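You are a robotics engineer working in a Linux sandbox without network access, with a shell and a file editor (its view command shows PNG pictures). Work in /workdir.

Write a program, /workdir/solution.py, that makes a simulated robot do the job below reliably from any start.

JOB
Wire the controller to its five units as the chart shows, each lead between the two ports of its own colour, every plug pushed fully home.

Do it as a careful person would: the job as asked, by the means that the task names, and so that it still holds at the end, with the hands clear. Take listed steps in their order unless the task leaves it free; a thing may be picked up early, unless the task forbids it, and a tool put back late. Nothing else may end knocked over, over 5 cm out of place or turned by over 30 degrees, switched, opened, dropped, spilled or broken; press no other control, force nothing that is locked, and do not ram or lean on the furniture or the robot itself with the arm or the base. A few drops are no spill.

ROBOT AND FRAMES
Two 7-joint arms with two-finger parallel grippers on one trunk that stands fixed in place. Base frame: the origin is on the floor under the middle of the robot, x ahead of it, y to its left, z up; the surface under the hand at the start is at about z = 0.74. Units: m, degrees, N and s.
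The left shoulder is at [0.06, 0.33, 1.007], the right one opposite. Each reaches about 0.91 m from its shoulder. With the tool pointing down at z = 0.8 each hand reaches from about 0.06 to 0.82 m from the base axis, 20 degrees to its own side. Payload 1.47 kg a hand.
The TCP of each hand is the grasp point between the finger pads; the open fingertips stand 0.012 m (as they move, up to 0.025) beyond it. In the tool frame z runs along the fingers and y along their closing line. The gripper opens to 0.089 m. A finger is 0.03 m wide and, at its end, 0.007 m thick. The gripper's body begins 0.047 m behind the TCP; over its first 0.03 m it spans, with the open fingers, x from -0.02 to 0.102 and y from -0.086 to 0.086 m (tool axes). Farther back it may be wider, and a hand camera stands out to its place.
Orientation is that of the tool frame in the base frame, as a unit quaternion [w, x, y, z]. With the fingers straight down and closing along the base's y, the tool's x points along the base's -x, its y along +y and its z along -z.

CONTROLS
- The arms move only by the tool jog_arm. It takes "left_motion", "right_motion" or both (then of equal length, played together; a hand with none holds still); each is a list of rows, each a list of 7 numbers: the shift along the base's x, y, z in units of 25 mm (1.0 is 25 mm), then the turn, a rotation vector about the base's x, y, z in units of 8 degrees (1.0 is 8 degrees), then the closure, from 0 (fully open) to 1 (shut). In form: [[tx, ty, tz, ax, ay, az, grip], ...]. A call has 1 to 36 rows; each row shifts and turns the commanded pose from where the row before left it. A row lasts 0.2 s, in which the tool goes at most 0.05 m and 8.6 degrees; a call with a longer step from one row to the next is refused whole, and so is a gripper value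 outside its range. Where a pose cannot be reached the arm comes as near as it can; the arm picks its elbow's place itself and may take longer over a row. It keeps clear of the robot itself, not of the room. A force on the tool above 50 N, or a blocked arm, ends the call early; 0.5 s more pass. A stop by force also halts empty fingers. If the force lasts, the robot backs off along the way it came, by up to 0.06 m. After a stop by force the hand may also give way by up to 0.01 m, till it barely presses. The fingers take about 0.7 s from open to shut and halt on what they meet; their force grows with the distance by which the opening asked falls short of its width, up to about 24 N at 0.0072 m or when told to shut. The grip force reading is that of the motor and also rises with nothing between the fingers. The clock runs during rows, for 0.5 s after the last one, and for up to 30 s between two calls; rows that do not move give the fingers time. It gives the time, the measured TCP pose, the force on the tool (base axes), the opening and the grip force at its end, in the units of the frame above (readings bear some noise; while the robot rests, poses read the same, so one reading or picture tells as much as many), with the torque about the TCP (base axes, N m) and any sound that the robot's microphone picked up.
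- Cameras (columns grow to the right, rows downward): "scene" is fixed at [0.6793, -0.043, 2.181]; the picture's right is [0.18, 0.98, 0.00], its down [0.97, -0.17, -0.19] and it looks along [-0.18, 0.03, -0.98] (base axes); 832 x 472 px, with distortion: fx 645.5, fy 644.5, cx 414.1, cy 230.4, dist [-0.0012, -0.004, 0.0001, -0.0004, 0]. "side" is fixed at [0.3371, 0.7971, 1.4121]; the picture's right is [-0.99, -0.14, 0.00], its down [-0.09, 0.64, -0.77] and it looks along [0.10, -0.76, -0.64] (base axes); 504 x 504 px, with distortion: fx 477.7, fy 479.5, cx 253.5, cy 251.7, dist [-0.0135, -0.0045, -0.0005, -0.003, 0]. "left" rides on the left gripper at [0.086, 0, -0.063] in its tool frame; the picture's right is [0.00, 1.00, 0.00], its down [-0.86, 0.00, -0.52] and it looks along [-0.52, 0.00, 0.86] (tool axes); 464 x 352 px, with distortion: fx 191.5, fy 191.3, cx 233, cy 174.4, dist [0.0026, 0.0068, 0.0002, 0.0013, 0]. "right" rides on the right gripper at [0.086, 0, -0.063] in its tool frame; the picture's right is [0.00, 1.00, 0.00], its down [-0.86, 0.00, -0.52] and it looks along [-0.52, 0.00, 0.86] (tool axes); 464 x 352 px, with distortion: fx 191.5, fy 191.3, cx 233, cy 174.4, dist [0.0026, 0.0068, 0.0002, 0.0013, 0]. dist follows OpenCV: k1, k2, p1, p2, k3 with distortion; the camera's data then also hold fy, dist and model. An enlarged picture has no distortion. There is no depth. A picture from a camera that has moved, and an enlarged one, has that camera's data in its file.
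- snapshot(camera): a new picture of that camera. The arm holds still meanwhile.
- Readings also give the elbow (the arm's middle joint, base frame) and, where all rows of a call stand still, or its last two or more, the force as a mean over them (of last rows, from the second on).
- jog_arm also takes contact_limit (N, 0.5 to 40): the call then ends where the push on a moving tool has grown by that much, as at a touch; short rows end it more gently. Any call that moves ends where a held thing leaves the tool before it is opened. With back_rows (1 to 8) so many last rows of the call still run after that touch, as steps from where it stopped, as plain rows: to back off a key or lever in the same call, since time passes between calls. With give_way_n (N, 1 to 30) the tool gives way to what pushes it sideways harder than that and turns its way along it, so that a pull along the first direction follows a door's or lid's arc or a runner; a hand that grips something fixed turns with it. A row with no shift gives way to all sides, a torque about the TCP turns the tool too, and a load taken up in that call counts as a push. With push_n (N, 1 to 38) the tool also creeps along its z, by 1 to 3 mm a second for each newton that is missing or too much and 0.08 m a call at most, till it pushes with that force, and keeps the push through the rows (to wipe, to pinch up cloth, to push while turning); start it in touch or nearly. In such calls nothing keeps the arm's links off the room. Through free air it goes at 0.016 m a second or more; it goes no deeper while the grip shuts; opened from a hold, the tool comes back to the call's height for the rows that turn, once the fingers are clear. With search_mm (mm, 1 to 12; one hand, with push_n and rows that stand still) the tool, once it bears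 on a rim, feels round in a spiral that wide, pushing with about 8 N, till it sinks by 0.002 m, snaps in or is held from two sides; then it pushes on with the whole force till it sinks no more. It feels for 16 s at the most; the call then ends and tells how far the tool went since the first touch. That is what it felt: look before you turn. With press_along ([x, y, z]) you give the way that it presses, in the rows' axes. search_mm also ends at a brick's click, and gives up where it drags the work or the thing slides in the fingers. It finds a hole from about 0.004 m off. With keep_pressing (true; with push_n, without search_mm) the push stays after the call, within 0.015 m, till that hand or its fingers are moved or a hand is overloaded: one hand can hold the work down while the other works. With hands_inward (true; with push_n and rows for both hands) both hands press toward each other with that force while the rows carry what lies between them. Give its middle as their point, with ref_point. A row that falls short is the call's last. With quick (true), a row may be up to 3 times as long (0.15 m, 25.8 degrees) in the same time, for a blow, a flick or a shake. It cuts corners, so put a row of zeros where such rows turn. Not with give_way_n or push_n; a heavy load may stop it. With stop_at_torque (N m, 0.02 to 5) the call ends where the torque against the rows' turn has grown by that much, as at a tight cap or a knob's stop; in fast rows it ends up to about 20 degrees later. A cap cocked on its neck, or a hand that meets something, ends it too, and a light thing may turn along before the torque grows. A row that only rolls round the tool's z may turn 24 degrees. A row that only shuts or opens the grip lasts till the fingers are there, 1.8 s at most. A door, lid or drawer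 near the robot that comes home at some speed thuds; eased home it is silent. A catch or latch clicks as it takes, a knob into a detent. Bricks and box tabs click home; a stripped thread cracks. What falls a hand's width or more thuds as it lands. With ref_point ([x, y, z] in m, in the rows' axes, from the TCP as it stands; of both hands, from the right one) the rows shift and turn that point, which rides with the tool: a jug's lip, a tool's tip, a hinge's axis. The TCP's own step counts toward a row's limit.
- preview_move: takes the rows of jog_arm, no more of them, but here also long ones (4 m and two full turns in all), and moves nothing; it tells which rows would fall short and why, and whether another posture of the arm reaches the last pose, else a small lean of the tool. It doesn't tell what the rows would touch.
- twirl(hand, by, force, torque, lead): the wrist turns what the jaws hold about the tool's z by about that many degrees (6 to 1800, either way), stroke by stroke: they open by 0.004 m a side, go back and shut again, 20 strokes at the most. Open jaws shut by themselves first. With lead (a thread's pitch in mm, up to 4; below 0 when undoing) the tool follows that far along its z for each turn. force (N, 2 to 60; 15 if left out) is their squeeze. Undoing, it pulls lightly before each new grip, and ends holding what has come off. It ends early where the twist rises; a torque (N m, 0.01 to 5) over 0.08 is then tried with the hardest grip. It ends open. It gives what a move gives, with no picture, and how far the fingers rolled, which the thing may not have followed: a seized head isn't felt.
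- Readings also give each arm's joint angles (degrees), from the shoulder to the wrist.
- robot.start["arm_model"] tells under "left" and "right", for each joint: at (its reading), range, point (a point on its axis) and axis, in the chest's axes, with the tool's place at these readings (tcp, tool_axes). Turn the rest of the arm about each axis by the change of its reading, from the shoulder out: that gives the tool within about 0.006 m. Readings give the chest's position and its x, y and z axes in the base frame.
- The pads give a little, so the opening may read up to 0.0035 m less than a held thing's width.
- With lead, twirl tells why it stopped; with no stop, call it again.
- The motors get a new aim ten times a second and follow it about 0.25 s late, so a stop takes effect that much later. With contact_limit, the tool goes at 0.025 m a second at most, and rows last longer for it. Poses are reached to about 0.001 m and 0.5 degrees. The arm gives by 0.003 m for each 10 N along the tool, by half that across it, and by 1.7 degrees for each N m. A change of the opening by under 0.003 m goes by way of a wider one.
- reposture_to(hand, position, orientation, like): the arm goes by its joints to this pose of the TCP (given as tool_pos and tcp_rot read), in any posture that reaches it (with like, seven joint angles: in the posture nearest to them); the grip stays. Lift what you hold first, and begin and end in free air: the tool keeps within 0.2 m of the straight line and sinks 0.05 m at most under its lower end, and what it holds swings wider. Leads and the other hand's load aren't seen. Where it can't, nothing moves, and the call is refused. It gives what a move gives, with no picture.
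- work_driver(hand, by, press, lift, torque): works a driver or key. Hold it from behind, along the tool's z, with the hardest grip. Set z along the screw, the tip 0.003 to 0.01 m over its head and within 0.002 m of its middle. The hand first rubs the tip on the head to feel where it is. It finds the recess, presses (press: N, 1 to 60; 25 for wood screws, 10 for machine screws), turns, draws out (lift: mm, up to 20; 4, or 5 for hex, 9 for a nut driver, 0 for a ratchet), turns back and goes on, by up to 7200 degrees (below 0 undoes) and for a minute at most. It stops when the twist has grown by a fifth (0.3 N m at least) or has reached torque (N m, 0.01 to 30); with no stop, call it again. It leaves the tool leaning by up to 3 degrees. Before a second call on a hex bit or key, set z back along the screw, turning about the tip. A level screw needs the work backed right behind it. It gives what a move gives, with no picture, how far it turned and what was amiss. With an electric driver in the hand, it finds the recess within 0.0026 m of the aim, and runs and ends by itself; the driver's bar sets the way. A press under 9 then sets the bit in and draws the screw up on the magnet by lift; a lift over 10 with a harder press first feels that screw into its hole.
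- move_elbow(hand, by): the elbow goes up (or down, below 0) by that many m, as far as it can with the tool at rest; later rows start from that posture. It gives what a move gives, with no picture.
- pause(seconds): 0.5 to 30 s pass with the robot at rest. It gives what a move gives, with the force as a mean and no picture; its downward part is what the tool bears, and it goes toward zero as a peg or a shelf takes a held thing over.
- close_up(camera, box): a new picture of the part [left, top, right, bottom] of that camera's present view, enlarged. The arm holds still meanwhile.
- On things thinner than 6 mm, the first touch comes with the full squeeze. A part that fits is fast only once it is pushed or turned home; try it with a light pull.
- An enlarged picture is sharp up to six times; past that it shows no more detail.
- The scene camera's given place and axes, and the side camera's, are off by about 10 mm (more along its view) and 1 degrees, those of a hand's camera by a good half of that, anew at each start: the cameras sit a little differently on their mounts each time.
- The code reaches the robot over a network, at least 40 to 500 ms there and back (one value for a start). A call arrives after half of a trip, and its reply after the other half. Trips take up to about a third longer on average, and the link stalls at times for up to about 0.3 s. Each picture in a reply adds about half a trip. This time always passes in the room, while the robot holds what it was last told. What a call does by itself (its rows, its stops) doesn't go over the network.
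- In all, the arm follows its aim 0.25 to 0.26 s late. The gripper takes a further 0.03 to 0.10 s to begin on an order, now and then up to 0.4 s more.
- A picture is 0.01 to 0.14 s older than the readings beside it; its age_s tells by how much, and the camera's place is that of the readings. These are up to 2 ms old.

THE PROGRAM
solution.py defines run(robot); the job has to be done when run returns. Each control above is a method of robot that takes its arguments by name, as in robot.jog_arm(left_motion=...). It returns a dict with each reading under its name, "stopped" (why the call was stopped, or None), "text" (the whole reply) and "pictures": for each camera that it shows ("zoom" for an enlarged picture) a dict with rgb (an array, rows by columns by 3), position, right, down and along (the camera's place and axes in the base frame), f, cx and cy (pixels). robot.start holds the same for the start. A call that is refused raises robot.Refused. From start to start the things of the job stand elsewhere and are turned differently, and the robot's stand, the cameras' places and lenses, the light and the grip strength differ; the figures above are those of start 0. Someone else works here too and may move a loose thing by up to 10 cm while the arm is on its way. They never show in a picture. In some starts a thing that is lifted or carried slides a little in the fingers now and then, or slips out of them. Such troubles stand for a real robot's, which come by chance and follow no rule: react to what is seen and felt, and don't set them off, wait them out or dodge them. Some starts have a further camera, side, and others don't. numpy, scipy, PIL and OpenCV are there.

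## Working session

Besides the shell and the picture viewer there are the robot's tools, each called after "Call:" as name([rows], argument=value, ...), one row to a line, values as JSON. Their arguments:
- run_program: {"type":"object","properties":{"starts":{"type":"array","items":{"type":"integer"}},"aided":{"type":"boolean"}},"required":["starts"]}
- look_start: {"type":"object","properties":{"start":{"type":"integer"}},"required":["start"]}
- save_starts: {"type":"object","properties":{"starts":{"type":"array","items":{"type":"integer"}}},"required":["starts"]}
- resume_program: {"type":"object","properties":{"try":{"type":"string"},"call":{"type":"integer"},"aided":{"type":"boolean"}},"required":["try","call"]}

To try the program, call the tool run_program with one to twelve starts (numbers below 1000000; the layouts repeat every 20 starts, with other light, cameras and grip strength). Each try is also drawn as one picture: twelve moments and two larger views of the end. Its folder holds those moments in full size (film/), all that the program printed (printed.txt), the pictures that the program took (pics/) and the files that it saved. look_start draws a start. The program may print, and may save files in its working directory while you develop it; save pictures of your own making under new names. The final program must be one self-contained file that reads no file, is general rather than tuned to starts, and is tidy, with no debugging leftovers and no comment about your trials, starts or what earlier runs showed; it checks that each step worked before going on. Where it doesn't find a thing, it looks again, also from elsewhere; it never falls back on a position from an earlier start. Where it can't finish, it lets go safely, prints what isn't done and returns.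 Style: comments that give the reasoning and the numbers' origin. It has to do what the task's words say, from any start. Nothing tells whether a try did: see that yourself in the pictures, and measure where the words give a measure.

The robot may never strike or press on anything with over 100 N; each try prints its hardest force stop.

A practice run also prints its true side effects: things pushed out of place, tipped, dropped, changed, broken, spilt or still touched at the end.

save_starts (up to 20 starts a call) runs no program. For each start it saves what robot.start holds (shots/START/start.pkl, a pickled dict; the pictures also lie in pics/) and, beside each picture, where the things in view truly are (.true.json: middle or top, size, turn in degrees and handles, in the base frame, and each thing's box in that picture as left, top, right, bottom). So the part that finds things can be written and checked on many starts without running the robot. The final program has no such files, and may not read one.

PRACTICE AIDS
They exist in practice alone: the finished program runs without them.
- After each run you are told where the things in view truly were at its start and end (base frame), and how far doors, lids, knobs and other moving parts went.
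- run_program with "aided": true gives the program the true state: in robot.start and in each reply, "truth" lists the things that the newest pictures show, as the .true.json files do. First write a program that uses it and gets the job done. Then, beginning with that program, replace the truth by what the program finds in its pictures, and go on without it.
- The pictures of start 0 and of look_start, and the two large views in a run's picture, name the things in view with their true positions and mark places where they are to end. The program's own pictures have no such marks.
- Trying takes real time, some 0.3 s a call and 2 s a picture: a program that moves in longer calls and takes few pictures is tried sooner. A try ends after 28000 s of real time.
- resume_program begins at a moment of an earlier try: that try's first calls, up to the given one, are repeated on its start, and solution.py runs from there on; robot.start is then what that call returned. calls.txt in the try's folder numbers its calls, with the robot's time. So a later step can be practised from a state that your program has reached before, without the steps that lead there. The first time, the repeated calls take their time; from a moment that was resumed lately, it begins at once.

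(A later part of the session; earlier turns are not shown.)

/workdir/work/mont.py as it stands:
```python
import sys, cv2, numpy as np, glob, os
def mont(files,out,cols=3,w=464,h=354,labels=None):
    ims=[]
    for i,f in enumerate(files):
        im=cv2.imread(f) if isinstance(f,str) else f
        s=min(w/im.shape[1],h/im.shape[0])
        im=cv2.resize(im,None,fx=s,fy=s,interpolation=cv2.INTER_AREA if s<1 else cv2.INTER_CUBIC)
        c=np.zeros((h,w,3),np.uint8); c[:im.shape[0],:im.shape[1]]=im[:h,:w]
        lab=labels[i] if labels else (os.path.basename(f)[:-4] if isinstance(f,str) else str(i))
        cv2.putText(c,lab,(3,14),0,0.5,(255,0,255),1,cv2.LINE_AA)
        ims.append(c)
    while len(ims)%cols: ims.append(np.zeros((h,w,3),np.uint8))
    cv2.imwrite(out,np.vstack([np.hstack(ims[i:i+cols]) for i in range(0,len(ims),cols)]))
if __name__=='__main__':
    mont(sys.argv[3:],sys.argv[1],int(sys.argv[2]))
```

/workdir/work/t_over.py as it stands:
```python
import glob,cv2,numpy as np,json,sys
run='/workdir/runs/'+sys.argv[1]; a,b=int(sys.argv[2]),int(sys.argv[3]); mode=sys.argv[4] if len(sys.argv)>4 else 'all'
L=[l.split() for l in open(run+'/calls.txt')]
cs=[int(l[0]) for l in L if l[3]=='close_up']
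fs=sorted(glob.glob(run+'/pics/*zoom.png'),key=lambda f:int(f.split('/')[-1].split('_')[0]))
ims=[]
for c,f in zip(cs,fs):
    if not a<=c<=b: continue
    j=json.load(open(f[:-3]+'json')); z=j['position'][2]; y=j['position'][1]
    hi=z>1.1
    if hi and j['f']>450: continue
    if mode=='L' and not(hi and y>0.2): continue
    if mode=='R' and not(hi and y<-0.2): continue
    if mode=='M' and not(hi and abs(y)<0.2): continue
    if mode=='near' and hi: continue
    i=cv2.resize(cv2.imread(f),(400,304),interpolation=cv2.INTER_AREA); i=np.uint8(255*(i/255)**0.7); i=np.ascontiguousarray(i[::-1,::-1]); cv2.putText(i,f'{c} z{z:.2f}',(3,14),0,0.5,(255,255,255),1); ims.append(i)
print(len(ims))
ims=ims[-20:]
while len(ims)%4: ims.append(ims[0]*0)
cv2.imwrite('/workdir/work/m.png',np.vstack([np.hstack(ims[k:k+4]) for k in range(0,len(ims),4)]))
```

View /workdir/work/m.png

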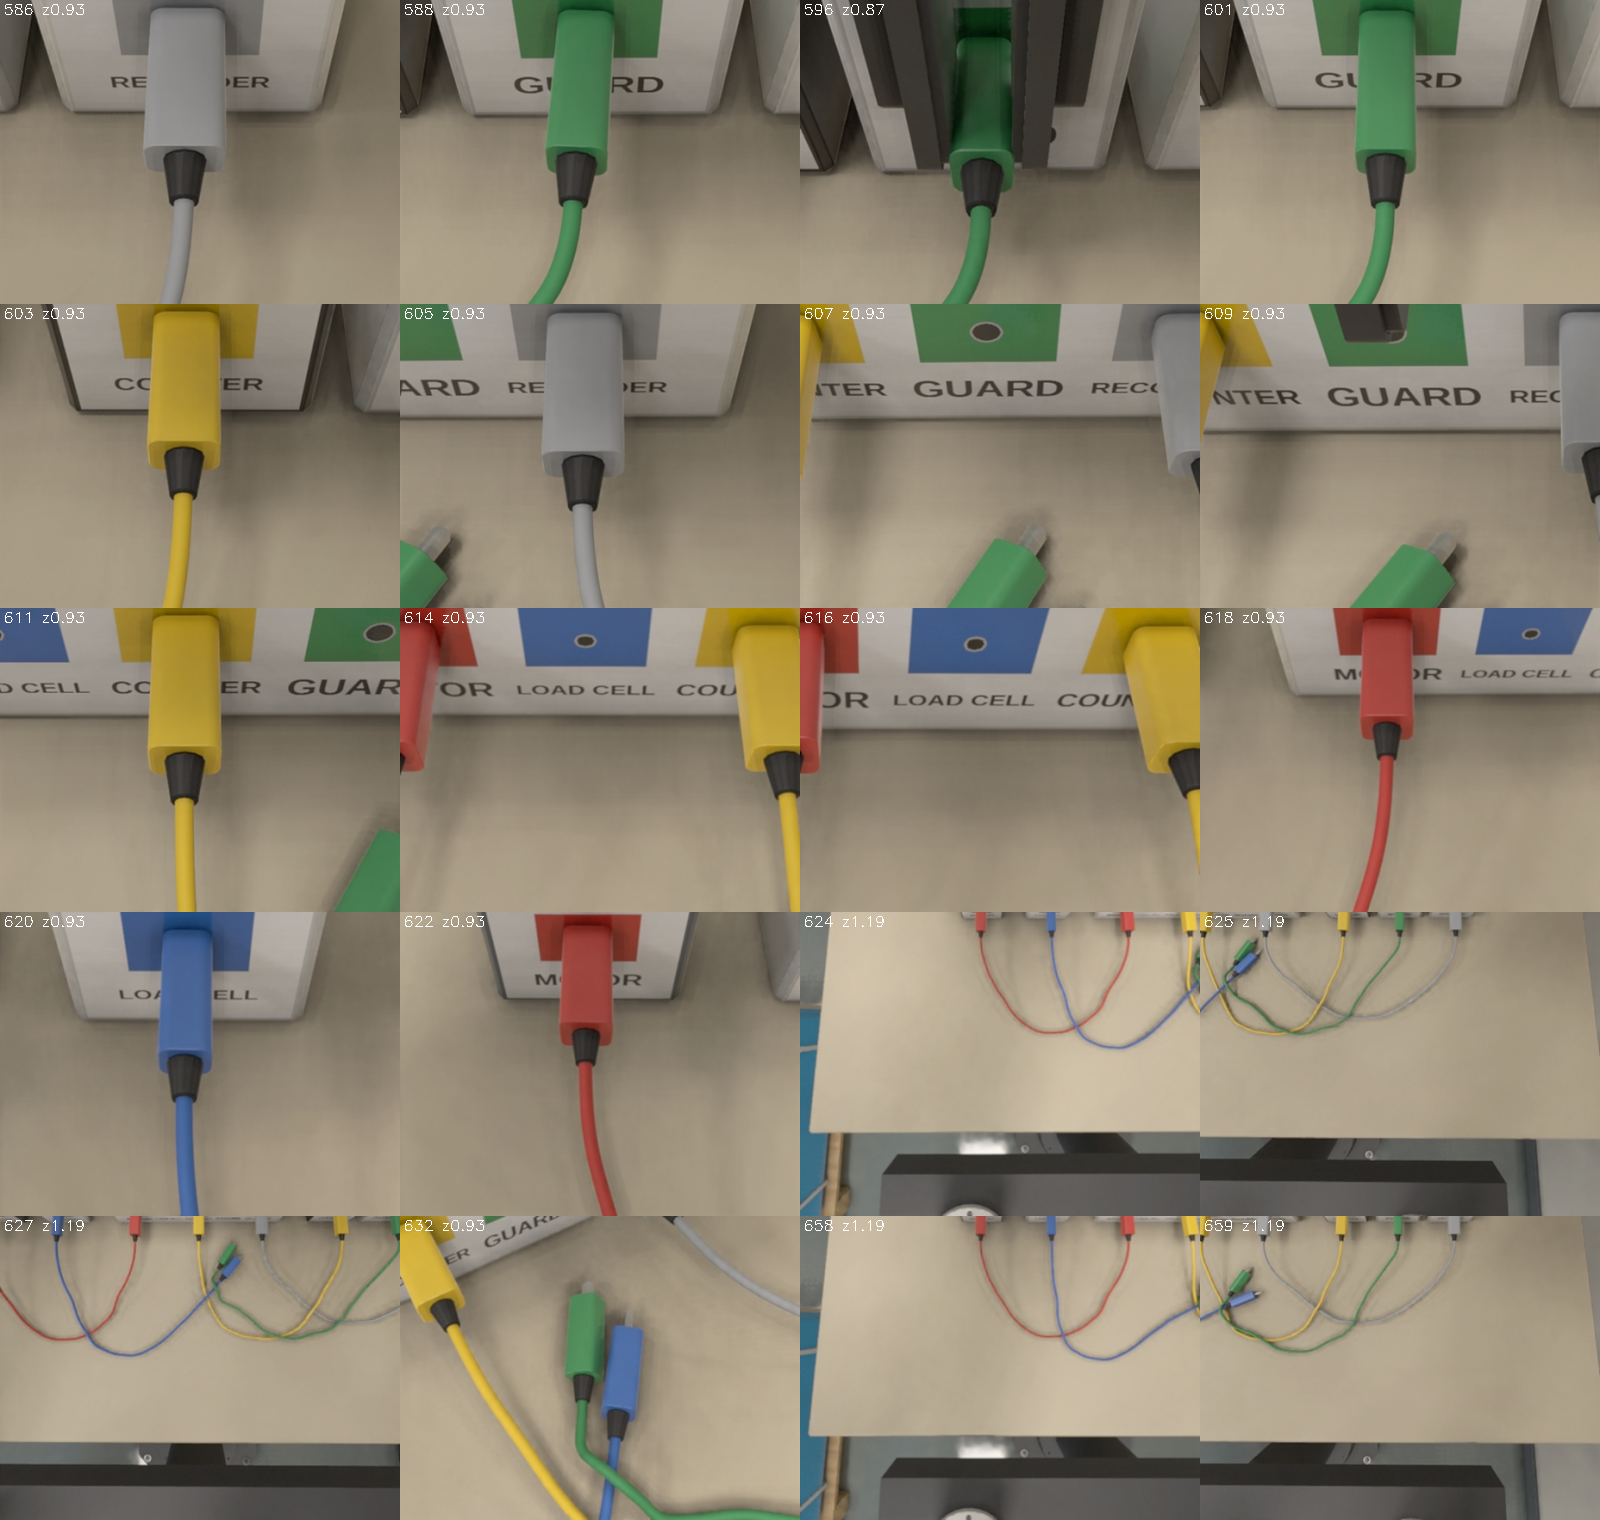

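```bash
cd /workdir && python3 work/t_over.py 024_start207 516 585 all && sed -n 497,586p runs/024_start207/calls.txt | awk '{printf "%s %.1f %s | ", $1,$2-p,substr($4,1,3); p=$2} END{print ""}'
```

```text
20
497 935.1 clo | 498 2.7 jog | 499 0.2 clo | 500 7.5 jog | 501 0.1 clo | 502 1.8 jog | 503 3.9 jog | 504 2.1 jog | 505 1.0 jog | 506 1.2 jog | 507 0.2 clo | 508 3.5 jog | 509 3.7 jog | 510 1.8 jog | 511 1.4 jog | 512 1.4 jog | 513 2.0 jog | 514 2.6 jog | 515 0.2 clo | 516 0.2 clo | 517 2.6 jog | 518 0.1 clo | 519 5.2 clo | 520 4.5 jog | 521 0.2 clo | 522 1.7 jog | 523 4.0 jog | 524 2.0 jog | 525 1.1 jog | 526 1.2 jog | 527 0.1 clo | 528 3.5 jog | 529 2.9 jog | 530 1.4 jog | 531 0.1 clo | 532 2.8 jog | 533 3.1 jog | 534 1.6 jog | 535 1.3 jog | 536 1.6 jog | 537 1.0 jog | 538 0.2 clo | 539 4.1 jog | 540 0.1 clo | 541 0.3 clo | 542 2.7 jog | 543 0.1 clo | 544 6.0 jog | 545 2.8 jog | 546 0.1 clo | 547 1.8 jog | 548 4.0 jog | 549 2.0 jog | 550 1.0 jog | 551 1.3 jog | 552 0.1 clo | 553 3.4 jog | 554 3.4 jog | 555 1.4 jog | 556 0.2 clo | 557 2.7 jog | 558 3.7 jog | 559 1.7 jog | 560 1.2 jog | 561 1.7 jog | 562 0.1 clo | 563 3.8 jog | 564 2.7 rep | 565 0.1 clo | 566 0.3 clo | 567 2.6 jog | 568 0.2 clo | 569 5.8 jog | 570 0.2 clo | 571 1.9 jog | 572 4.0 jog | 573 2.0 jog | 574 1.2 jog | 575 0.2 clo | 576 3.6 jog | 577 2.0 jog | 578 1.5 jog | 579 1.4 jog | 580 1.6 jog | 581 1.1 jog | 582 0.1 clo | 583 2.5 jog | 584 0.1 clo | 585 4.6 jog | 586 0.2 clo | 
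```

View /workdir/work/m.png

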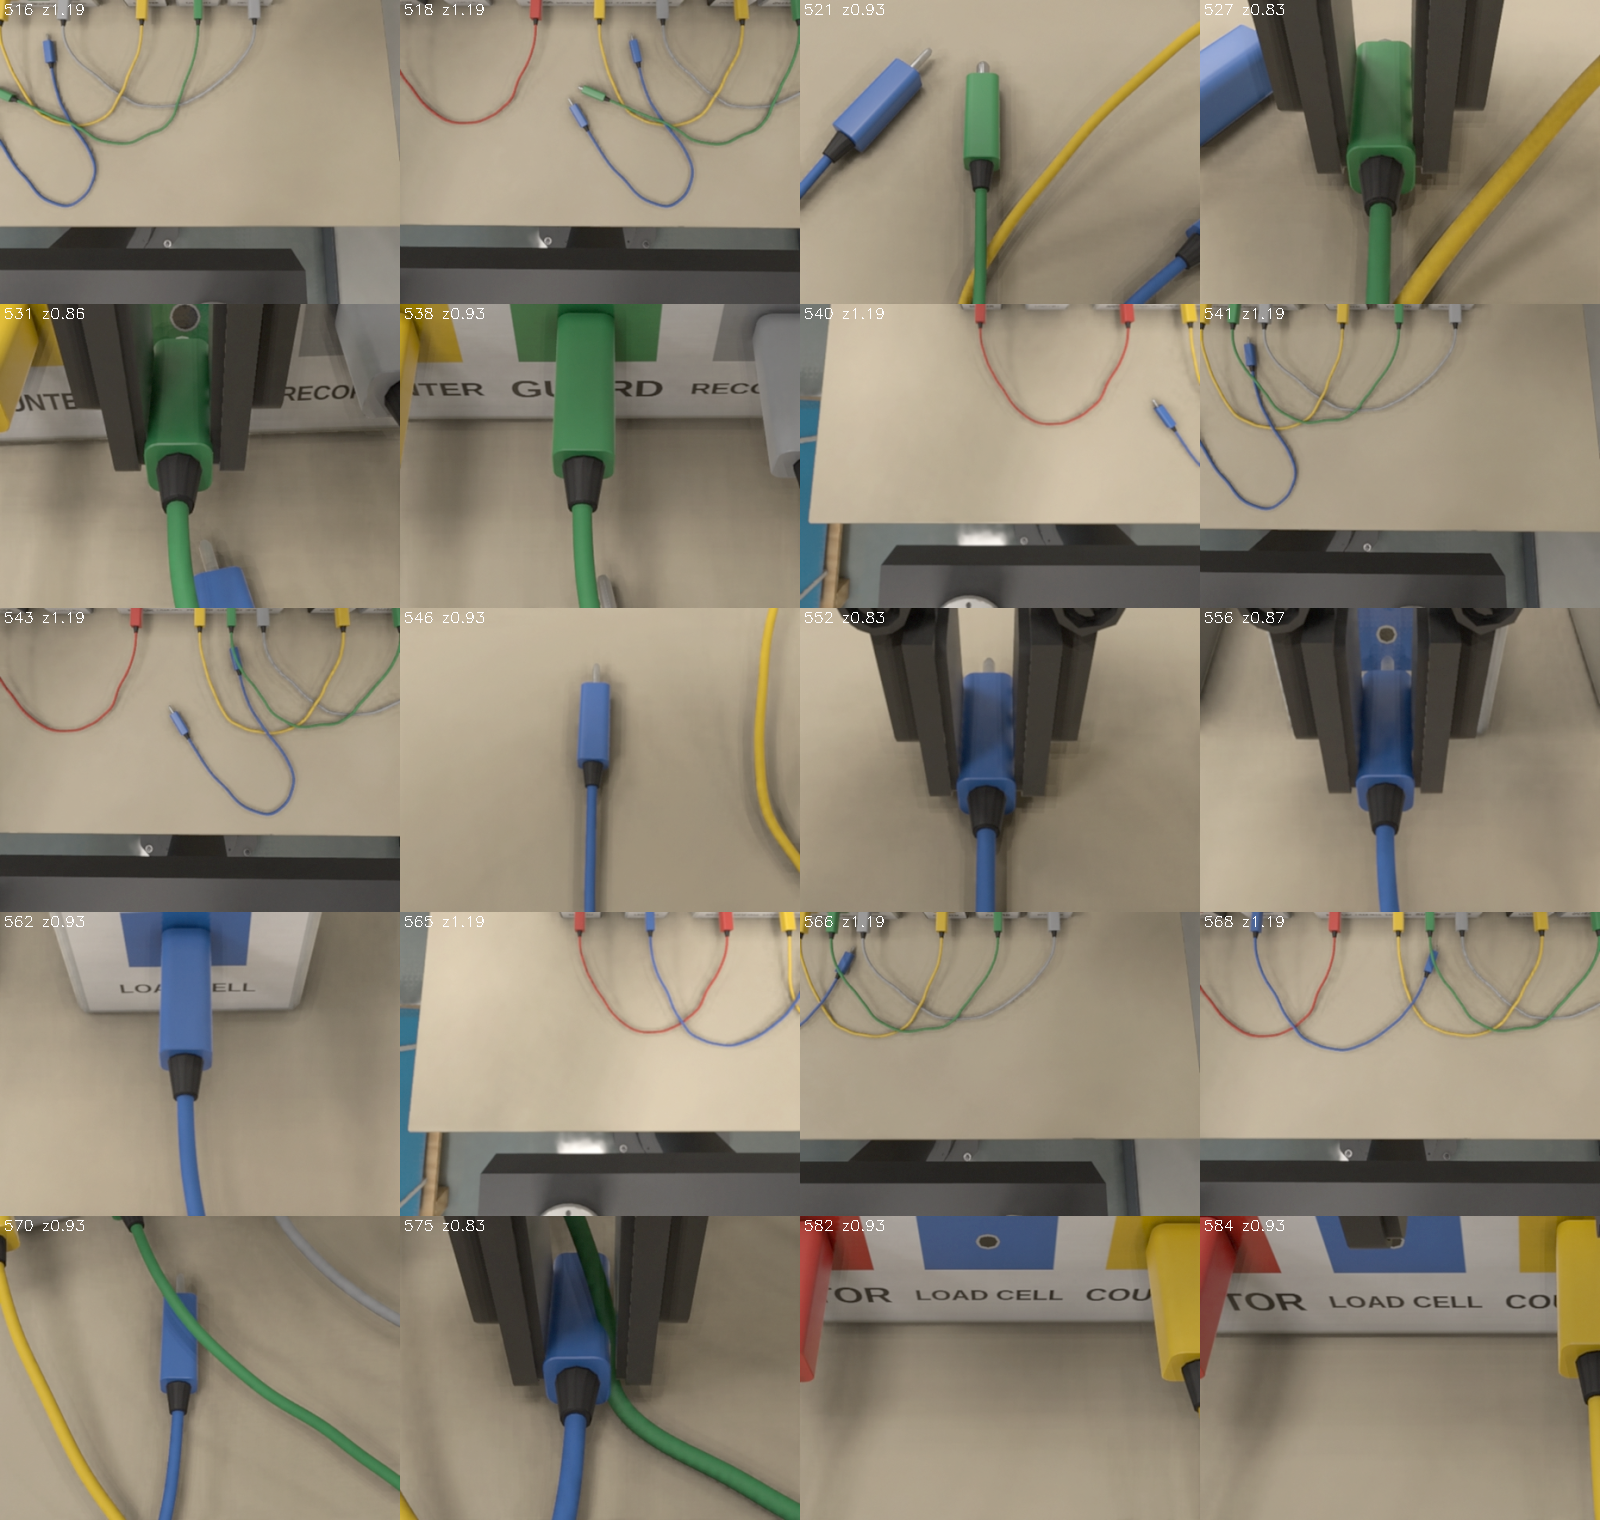

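```bash
cd /workdir && cat work/dev.py work/e11.py work/e13.py work/off.py && ls runs | tail -40 && ls -la runs/023_*/ | head -40
```

```text
# ======== development only
import pickle, time, traceback
np.set_printoptions(suppress=True,precision=4,linewidth=200)
class Rec:
    def __init__(s,robot):
        s.r=robot; s.start=robot.start; s.Refused=robot.Refused; s.log=[]; s.truth=robot.start.get('truth'); s.f=open('dev.txt','w'); s.tag=''; s.t=0
    def note(s,*a):
        print(f'[{len(s.log)} t={s.t}]',*a,file=s.f,flush=True)
    def __getattr__(s,name):
        def call(**kw):
            try: r=getattr(s.r,name)(**kw)
            except s.r.Refused as x:
                s.note('REFUSED',name,str(x)[:200]); raise
            if 'truth' in r: s.truth=r['truth']
            s.t=r.get('t',s.t)
            e={k:v for k,v in r.items() if k not in('pictures','text')}
            e['extra']=[l for l in r['text'].split('\n') if not any(l.startswith(k) for k in ('t:','left_','right_','chest','truth','{','['))][:6]
            e['pictures']={k:{a:(cv2.imencode('.png',b)[1] if a=='rgb' else b) for a,b in p.items()} for k,p in r.get('pictures',{}).items()}
            s.log.append(dict(e,call=name,kw=kw,tag=s.tag))
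            return r
        return call
    def save(s,**extra):
        pickle.dump(dict(log=[],parts=math.ceil(len(s.log)/300),**extra),open('log.pkl','wb'))
        for k in range(0,len(s.log),300): pickle.dump(s.log[k:k+300],open(f'log{k//300}.pkl','wb'))
        import resource; s.note('MEM',resource.getrusage(0).ru_maxrss//1000,'CPU',round(time.process_time()))
def true_plugs(truth,col):
    out=[]
    for t in truth:
        if t['name']==col+' plug':
            yaw=t['yaw']+90
            out.append((np.array(t['centre'])-ahead(yaw)*(KINDS[col].tip-0.01)/2,yaw))
    return out
def rig_state(rig,hands):
    return dict(origin=rig.origin,heading=rig.heading,ports=[(p.colour,p.centre,p.heading,len(p.sightings)) for p in rig.ports],mounts={h.side:h.mount_error for h in hands})
def instrument(robot):
    g=globals()
    def wrapf(name,after):
        f=g[name]
        def w(*a,**k):
            r=f(*a,**k); after(r,*a,**k); return r
        g[name]=w
    def ud(rig,p): return f'({rig.left(p.centre):.3f},{rig.depth(p.centre):.3f},{wrap(p.heading-rig.heading):.0f}{"P" if p.port else ""})'
    steps=Ordering.steps
    def st(self):
        t=time.process_time(); r=steps(self); robot.note('PLAN',[(c,'wire' if p[0].port else ud(self.rig,p[0])) for c,p in r],round(time.process_time()-t,1)); return r
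    Ordering.steps=st
    wrapf('plan_step',lambda r,rig,hands,leads,c,*a: robot.note('STEP',c,None if r is None else (r[0].side,ud(rig,r[2]),ud(rig,r[3]))))
    wrapf('plan_unhooking',lambda r,rig,*a: robot.note('UNHOOK',None if r is None else (r[1],r[0].side,ud(rig,r[2]),ud(rig,r[3]))))
    def method(name,after=None):
        f=getattr(Job,name)
        def w(self,*a,**k):
            old=robot.tag; robot.tag=name
            try: r=f(self,*a,**k)
            except Trouble as t:
                robot.note('TROUBLE in',name,t); raise
            except Exception:
                robot.note('TROUBLE EXC in',name); traceback.print_exc(file=robot.f); raise
            finally: robot.tag=old
            if after: after(self,r,*a)
            return r
        setattr(Job,name,w)
    def seen(self,leads,*a):
        robot.surveys.append((len(robot.log),None if not leads else {c:(l.line,[(p.centre,p.heading,bool(p.port)) for p in l.plugs]) for c,l in leads.items()}))
        robot.note('SEEN',None if not leads else ' '.join(c+''.join(ud(self.rig,p) for p in l.plugs)+'' for c,l in leads.items() if not l.wired))
    robot.surveys=[]
    method('look_over',seen)
    for n in ('wire','check'): method(n)
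    method('tow',lambda self,r,hand,leads,c,p: robot.note('TOWED',c))
    for n in ('take','grip','carry','release','lay_down','plug_in','secure'): method(n)
    method('find_covers',lambda self,r,leads: robot.note('COVERS',{c:[u for u,_ in l.covers] for c,l in leads.items() if l.covers}))
    def exam(self,r,hand,hold,slack):
        l=hold.lean(); robot.note('HOLD',hold.colour,(hold.centre*1e3).round(1),l.round(1),hand.width,np.round(robot.fits[-2:],2))
    method('examine',exam)
    method('gap',lambda self,r,hand,port: robot.note('GAP',port.colour,None if r is None else round(r*1e3,2),round(max(robot.fits[-math.ceil(KINDS[port.colour].tip/0.008):]),2)))
    def pushed(self,r,hand,hold,port):
        robot.note('PUSHED',hold.colour,r,((hand.position-hold.tool_pose(seated(port))[0])*1e3).round(1),hand.read('ft_force'),[e.get('heard') for e in robot.log[-2:]])
    method('push',pushed)
    robot.fits=[]
    wrapf('fit_plug',lambda r,*a: robot.fits.append(r[0]))
def restore(robot,run,side_pics=None):
    """job for a resumed try, from the rig that the earlier try measured"""
    st=RESUME['rig']
    class R: pass
    job=Job.__new__(Job); start=dict(robot.start); robot.start=dict(RESUME['start'],pictures={s:dict(p,rgb=np.zeros((352,464,3),np.uint8)) for s,p in RESUME['start']['pictures'].items()})
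    job.__init__(robot); job.hands[0].readings.update(robot.pause(seconds=0.5))
    job.rig.origin=np.array(st['origin']); job.rig.heading=st['heading']; job.rig.ports=[Port(c,np.array(p),h) for c,p,h,n in st['ports']]
    for h in job.hands: h.mount_error=np.array(st['mounts'][h.side]); h.home=job.lookout(h,h.sign*0.3)
    return job
real_run=run
def run(robot):
    robot=Rec(robot); instrument(robot); jobs=[]; init=Job.__init__
    def keep(self,r): init(self,r); jobs.append(self)
    Job.__init__=keep
    out=[]
    globals()['print']=lambda *a,**k: (out.append(' '.join(map(str,a))) if 'file' not in k else __import__('builtins').print(*a,**k))
    try: real_run(robot)
    except Exception: traceback.print_exc(file=robot.f); robot.f.flush(); out.append('EXC')
    for o in out: robot.note('OUT',o)
    __import__('builtins').print(len(out),out[-1])
    job=jobs[0]
    robot.snapshot(camera='scene')
    st={k:v for k,v in robot.start.items() if k.startswith(('left_','right_'))}; st['pictures']={s:{k:v for k,v in p.items() if k!='rgb'} for s,p in robot.start['pictures'].items()}
    robot.save(rig=rig_state(job.rig,job.hands),surveys=robot.surveys,start=st)
# stress variant: seated plugs are pulled out and dropped, unknown to the job but for the sound
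_real2=run
def run(robot):
    pick=int(robot.start['left_tool_pos'][0]*1e4)
    victims=set(KINDS); globals()['MOVES_MOST']=56; globals()['ROUNDS_MOST']=2
    real=Job.move_plug
    def move_plug(self,leads,hand,colour,plug,target):
        real(self,leads,hand,colour,plug,target)
        if target.port and colour in victims and colour not in self.unwired():
            victims.discard(colour); pick2=pick+list(KINDS).index(colour)
            port=sorted(self.rig.pair(colour),key=lambda p:abs(self.rig.left(p.centre)))[pick2%4!=0]
            hand=self.hands[int(port.centre[1]<0)]; self.other(hand).park()
            hand.robot.note('PULL',colour,round(self.rig.left(port.centre),3))
            try:
                self.gap(hand,port); hold=self.grip(hand,colour,seated(port))
                hand.move(hand.position-(KINDS[colour].tip+0.006)*ahead(port.heading),step=0.002)
            except Trouble: pass
            self.release(hand); hand.robot.note('PULLED',hand.heard_pop)
            hand.heard_pop=False; self.secure(hand,port)
    Job.move_plug=move_plug
    _real2(robot)
# offline helpers
import sys,pickle,time,glob,json,os
sys.path.insert(0,'/workdir/work')
from lib import *
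from mont import mont
np.set_printoptions(suppress=True,precision=3,linewidth=200)
def load(run):
    D=pickle.load(open(f'/workdir/runs/{run}/log.pkl','rb'))
    for k in range(D.get('parts',0)): D['log']+=pickle.load(open(f'/workdir/runs/{run}/log{k}.pkl','rb'))
    return D
def pic(e):
    p=dict(list(e['pictures'].values())[0]); p['rgb']=cv2.imdecode(p['rgb'],1); return p
def view(D,e):
    side=e['kw']['camera']; return View(pic(e),side,D['rig']['mounts'][side])
def getrig(D):
    r=Rig(); r.origin=D['rig']['origin']; r.heading=D['rig']['heading']; r.ports=[Port(c,p,h) for c,p,h,n in D['rig']['ports']]; return r
def bgr(v): return np.clip(np.exp(v.log)-4,0,255).astype(np.uint8)[...,::-1].copy()
def true_plugs(truth,col):
    out=[]
    for t in truth:
        if t['name']==col+' plug':
            yaw=t['yaw']+90
            out.append((np.array(t['centre'])-ahead(yaw)*(KINDS[col].tip-0.01)/2,yaw))
    return out
def _shows(self, points, margin=2):
    pixels = self.project(points)
    return np.all((pixels >= margin) & (pixels <= self.size - 1 - margin), -1)
View.shows=_shows
020_start108
020_start109
020_start110
020_start111
021_start112
021_start113
021_start114
021_start115
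021_start116
021_start117
021_start118
021_start119
021_start123
021_start130
021_start132
021_start139
022_start62
022_start66
022_start67
022_start68
022_start72
022_start79
023_start62
023_start66
023_start67
023_start68
023_start76
023_start78
024_start200
024_start201
024_start202
024_start203
024_start204
024_start205
024_start206
024_start207
024_start208
024_start209
024_start213
024_start215
runs/023_start62/:
total 51032
drwxr-xr-x   4 agent agent     4096 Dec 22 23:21 .
drwxr-xr-x 133 agent agent     4096 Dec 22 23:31 ..
-rw-r--r--   1 agent agent    17240 Jan  1  1970 calls.txt
-rw-r--r--   1 agent agent    15032 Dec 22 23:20 dev.txt
drwxr-xr-x   2 agent agent     4096 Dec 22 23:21 film
-rw-r--r--   1 agent agent  1374261 Jan  1  1970 film.png
-rw-r--r--   1 agent agent   917367 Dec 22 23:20 log.pkl
-rw-r--r--   1 agent agent 18897059 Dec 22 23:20 log0.pkl
-rw-r--r--   1 agent agent 16430804 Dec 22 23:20 log1.pkl
-rw-r--r--   1 agent agent 14450792 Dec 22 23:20 log2.pkl
drwxr-xr-x   2 agent agent    20480 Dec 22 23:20 pics
-rw-r--r--   1 agent agent       33 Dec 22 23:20 printed.txt
-rw-r--r--   1 agent agent    94755 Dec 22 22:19 solution.py

runs/023_start66/:
total 44032
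drwxr-xr-x   4 agent agent     4096 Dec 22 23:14 .
drwxr-xr-x 133 agent agent     4096 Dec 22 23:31 ..
-rw-r--r--   1 agent agent    15229 Jan  1  1970 calls.txt
-rw-r--r--   1 agent agent    12637 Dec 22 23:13 dev.txt
drwxr-xr-x   2 agent agent     4096 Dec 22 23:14 film
-rw-r--r--   1 agent agent  1337711 Jan  1  1970 film.png
-rw-r--r--   1 agent agent   853045 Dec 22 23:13 log.pkl
-rw-r--r--   1 agent agent 18042269 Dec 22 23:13 log0.pkl
-rw-r--r--   1 agent agent 16317040 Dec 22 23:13 log1.pkl
-rw-r--r--   1 agent agent  8357599 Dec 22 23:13 log2.pkl
drwxr-xr-x   2 agent agent    20480 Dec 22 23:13 pics
-rw-r--r--   1 agent agent       33 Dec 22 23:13 printed.txt
-rw-r--r--   1 agent agent    94755 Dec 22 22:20 solution.py

runs/023_start67/:
total 47380
drwxr-xr-x   4 agent agent     4096 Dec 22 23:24 .
drwxr-xr-x 133 agent agent     4096 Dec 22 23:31 ..
-rw-r--r--   1 agent agent    17306 Jan  1  1970 calls.txt
-rw-r--r--   1 agent agent    14744 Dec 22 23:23 dev.txt
drwxr-xr-x   2 agent agent     4096 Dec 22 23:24 film
-rw-r--r--   1 agent agent  1306191 Jan  1  1970 film.png
```

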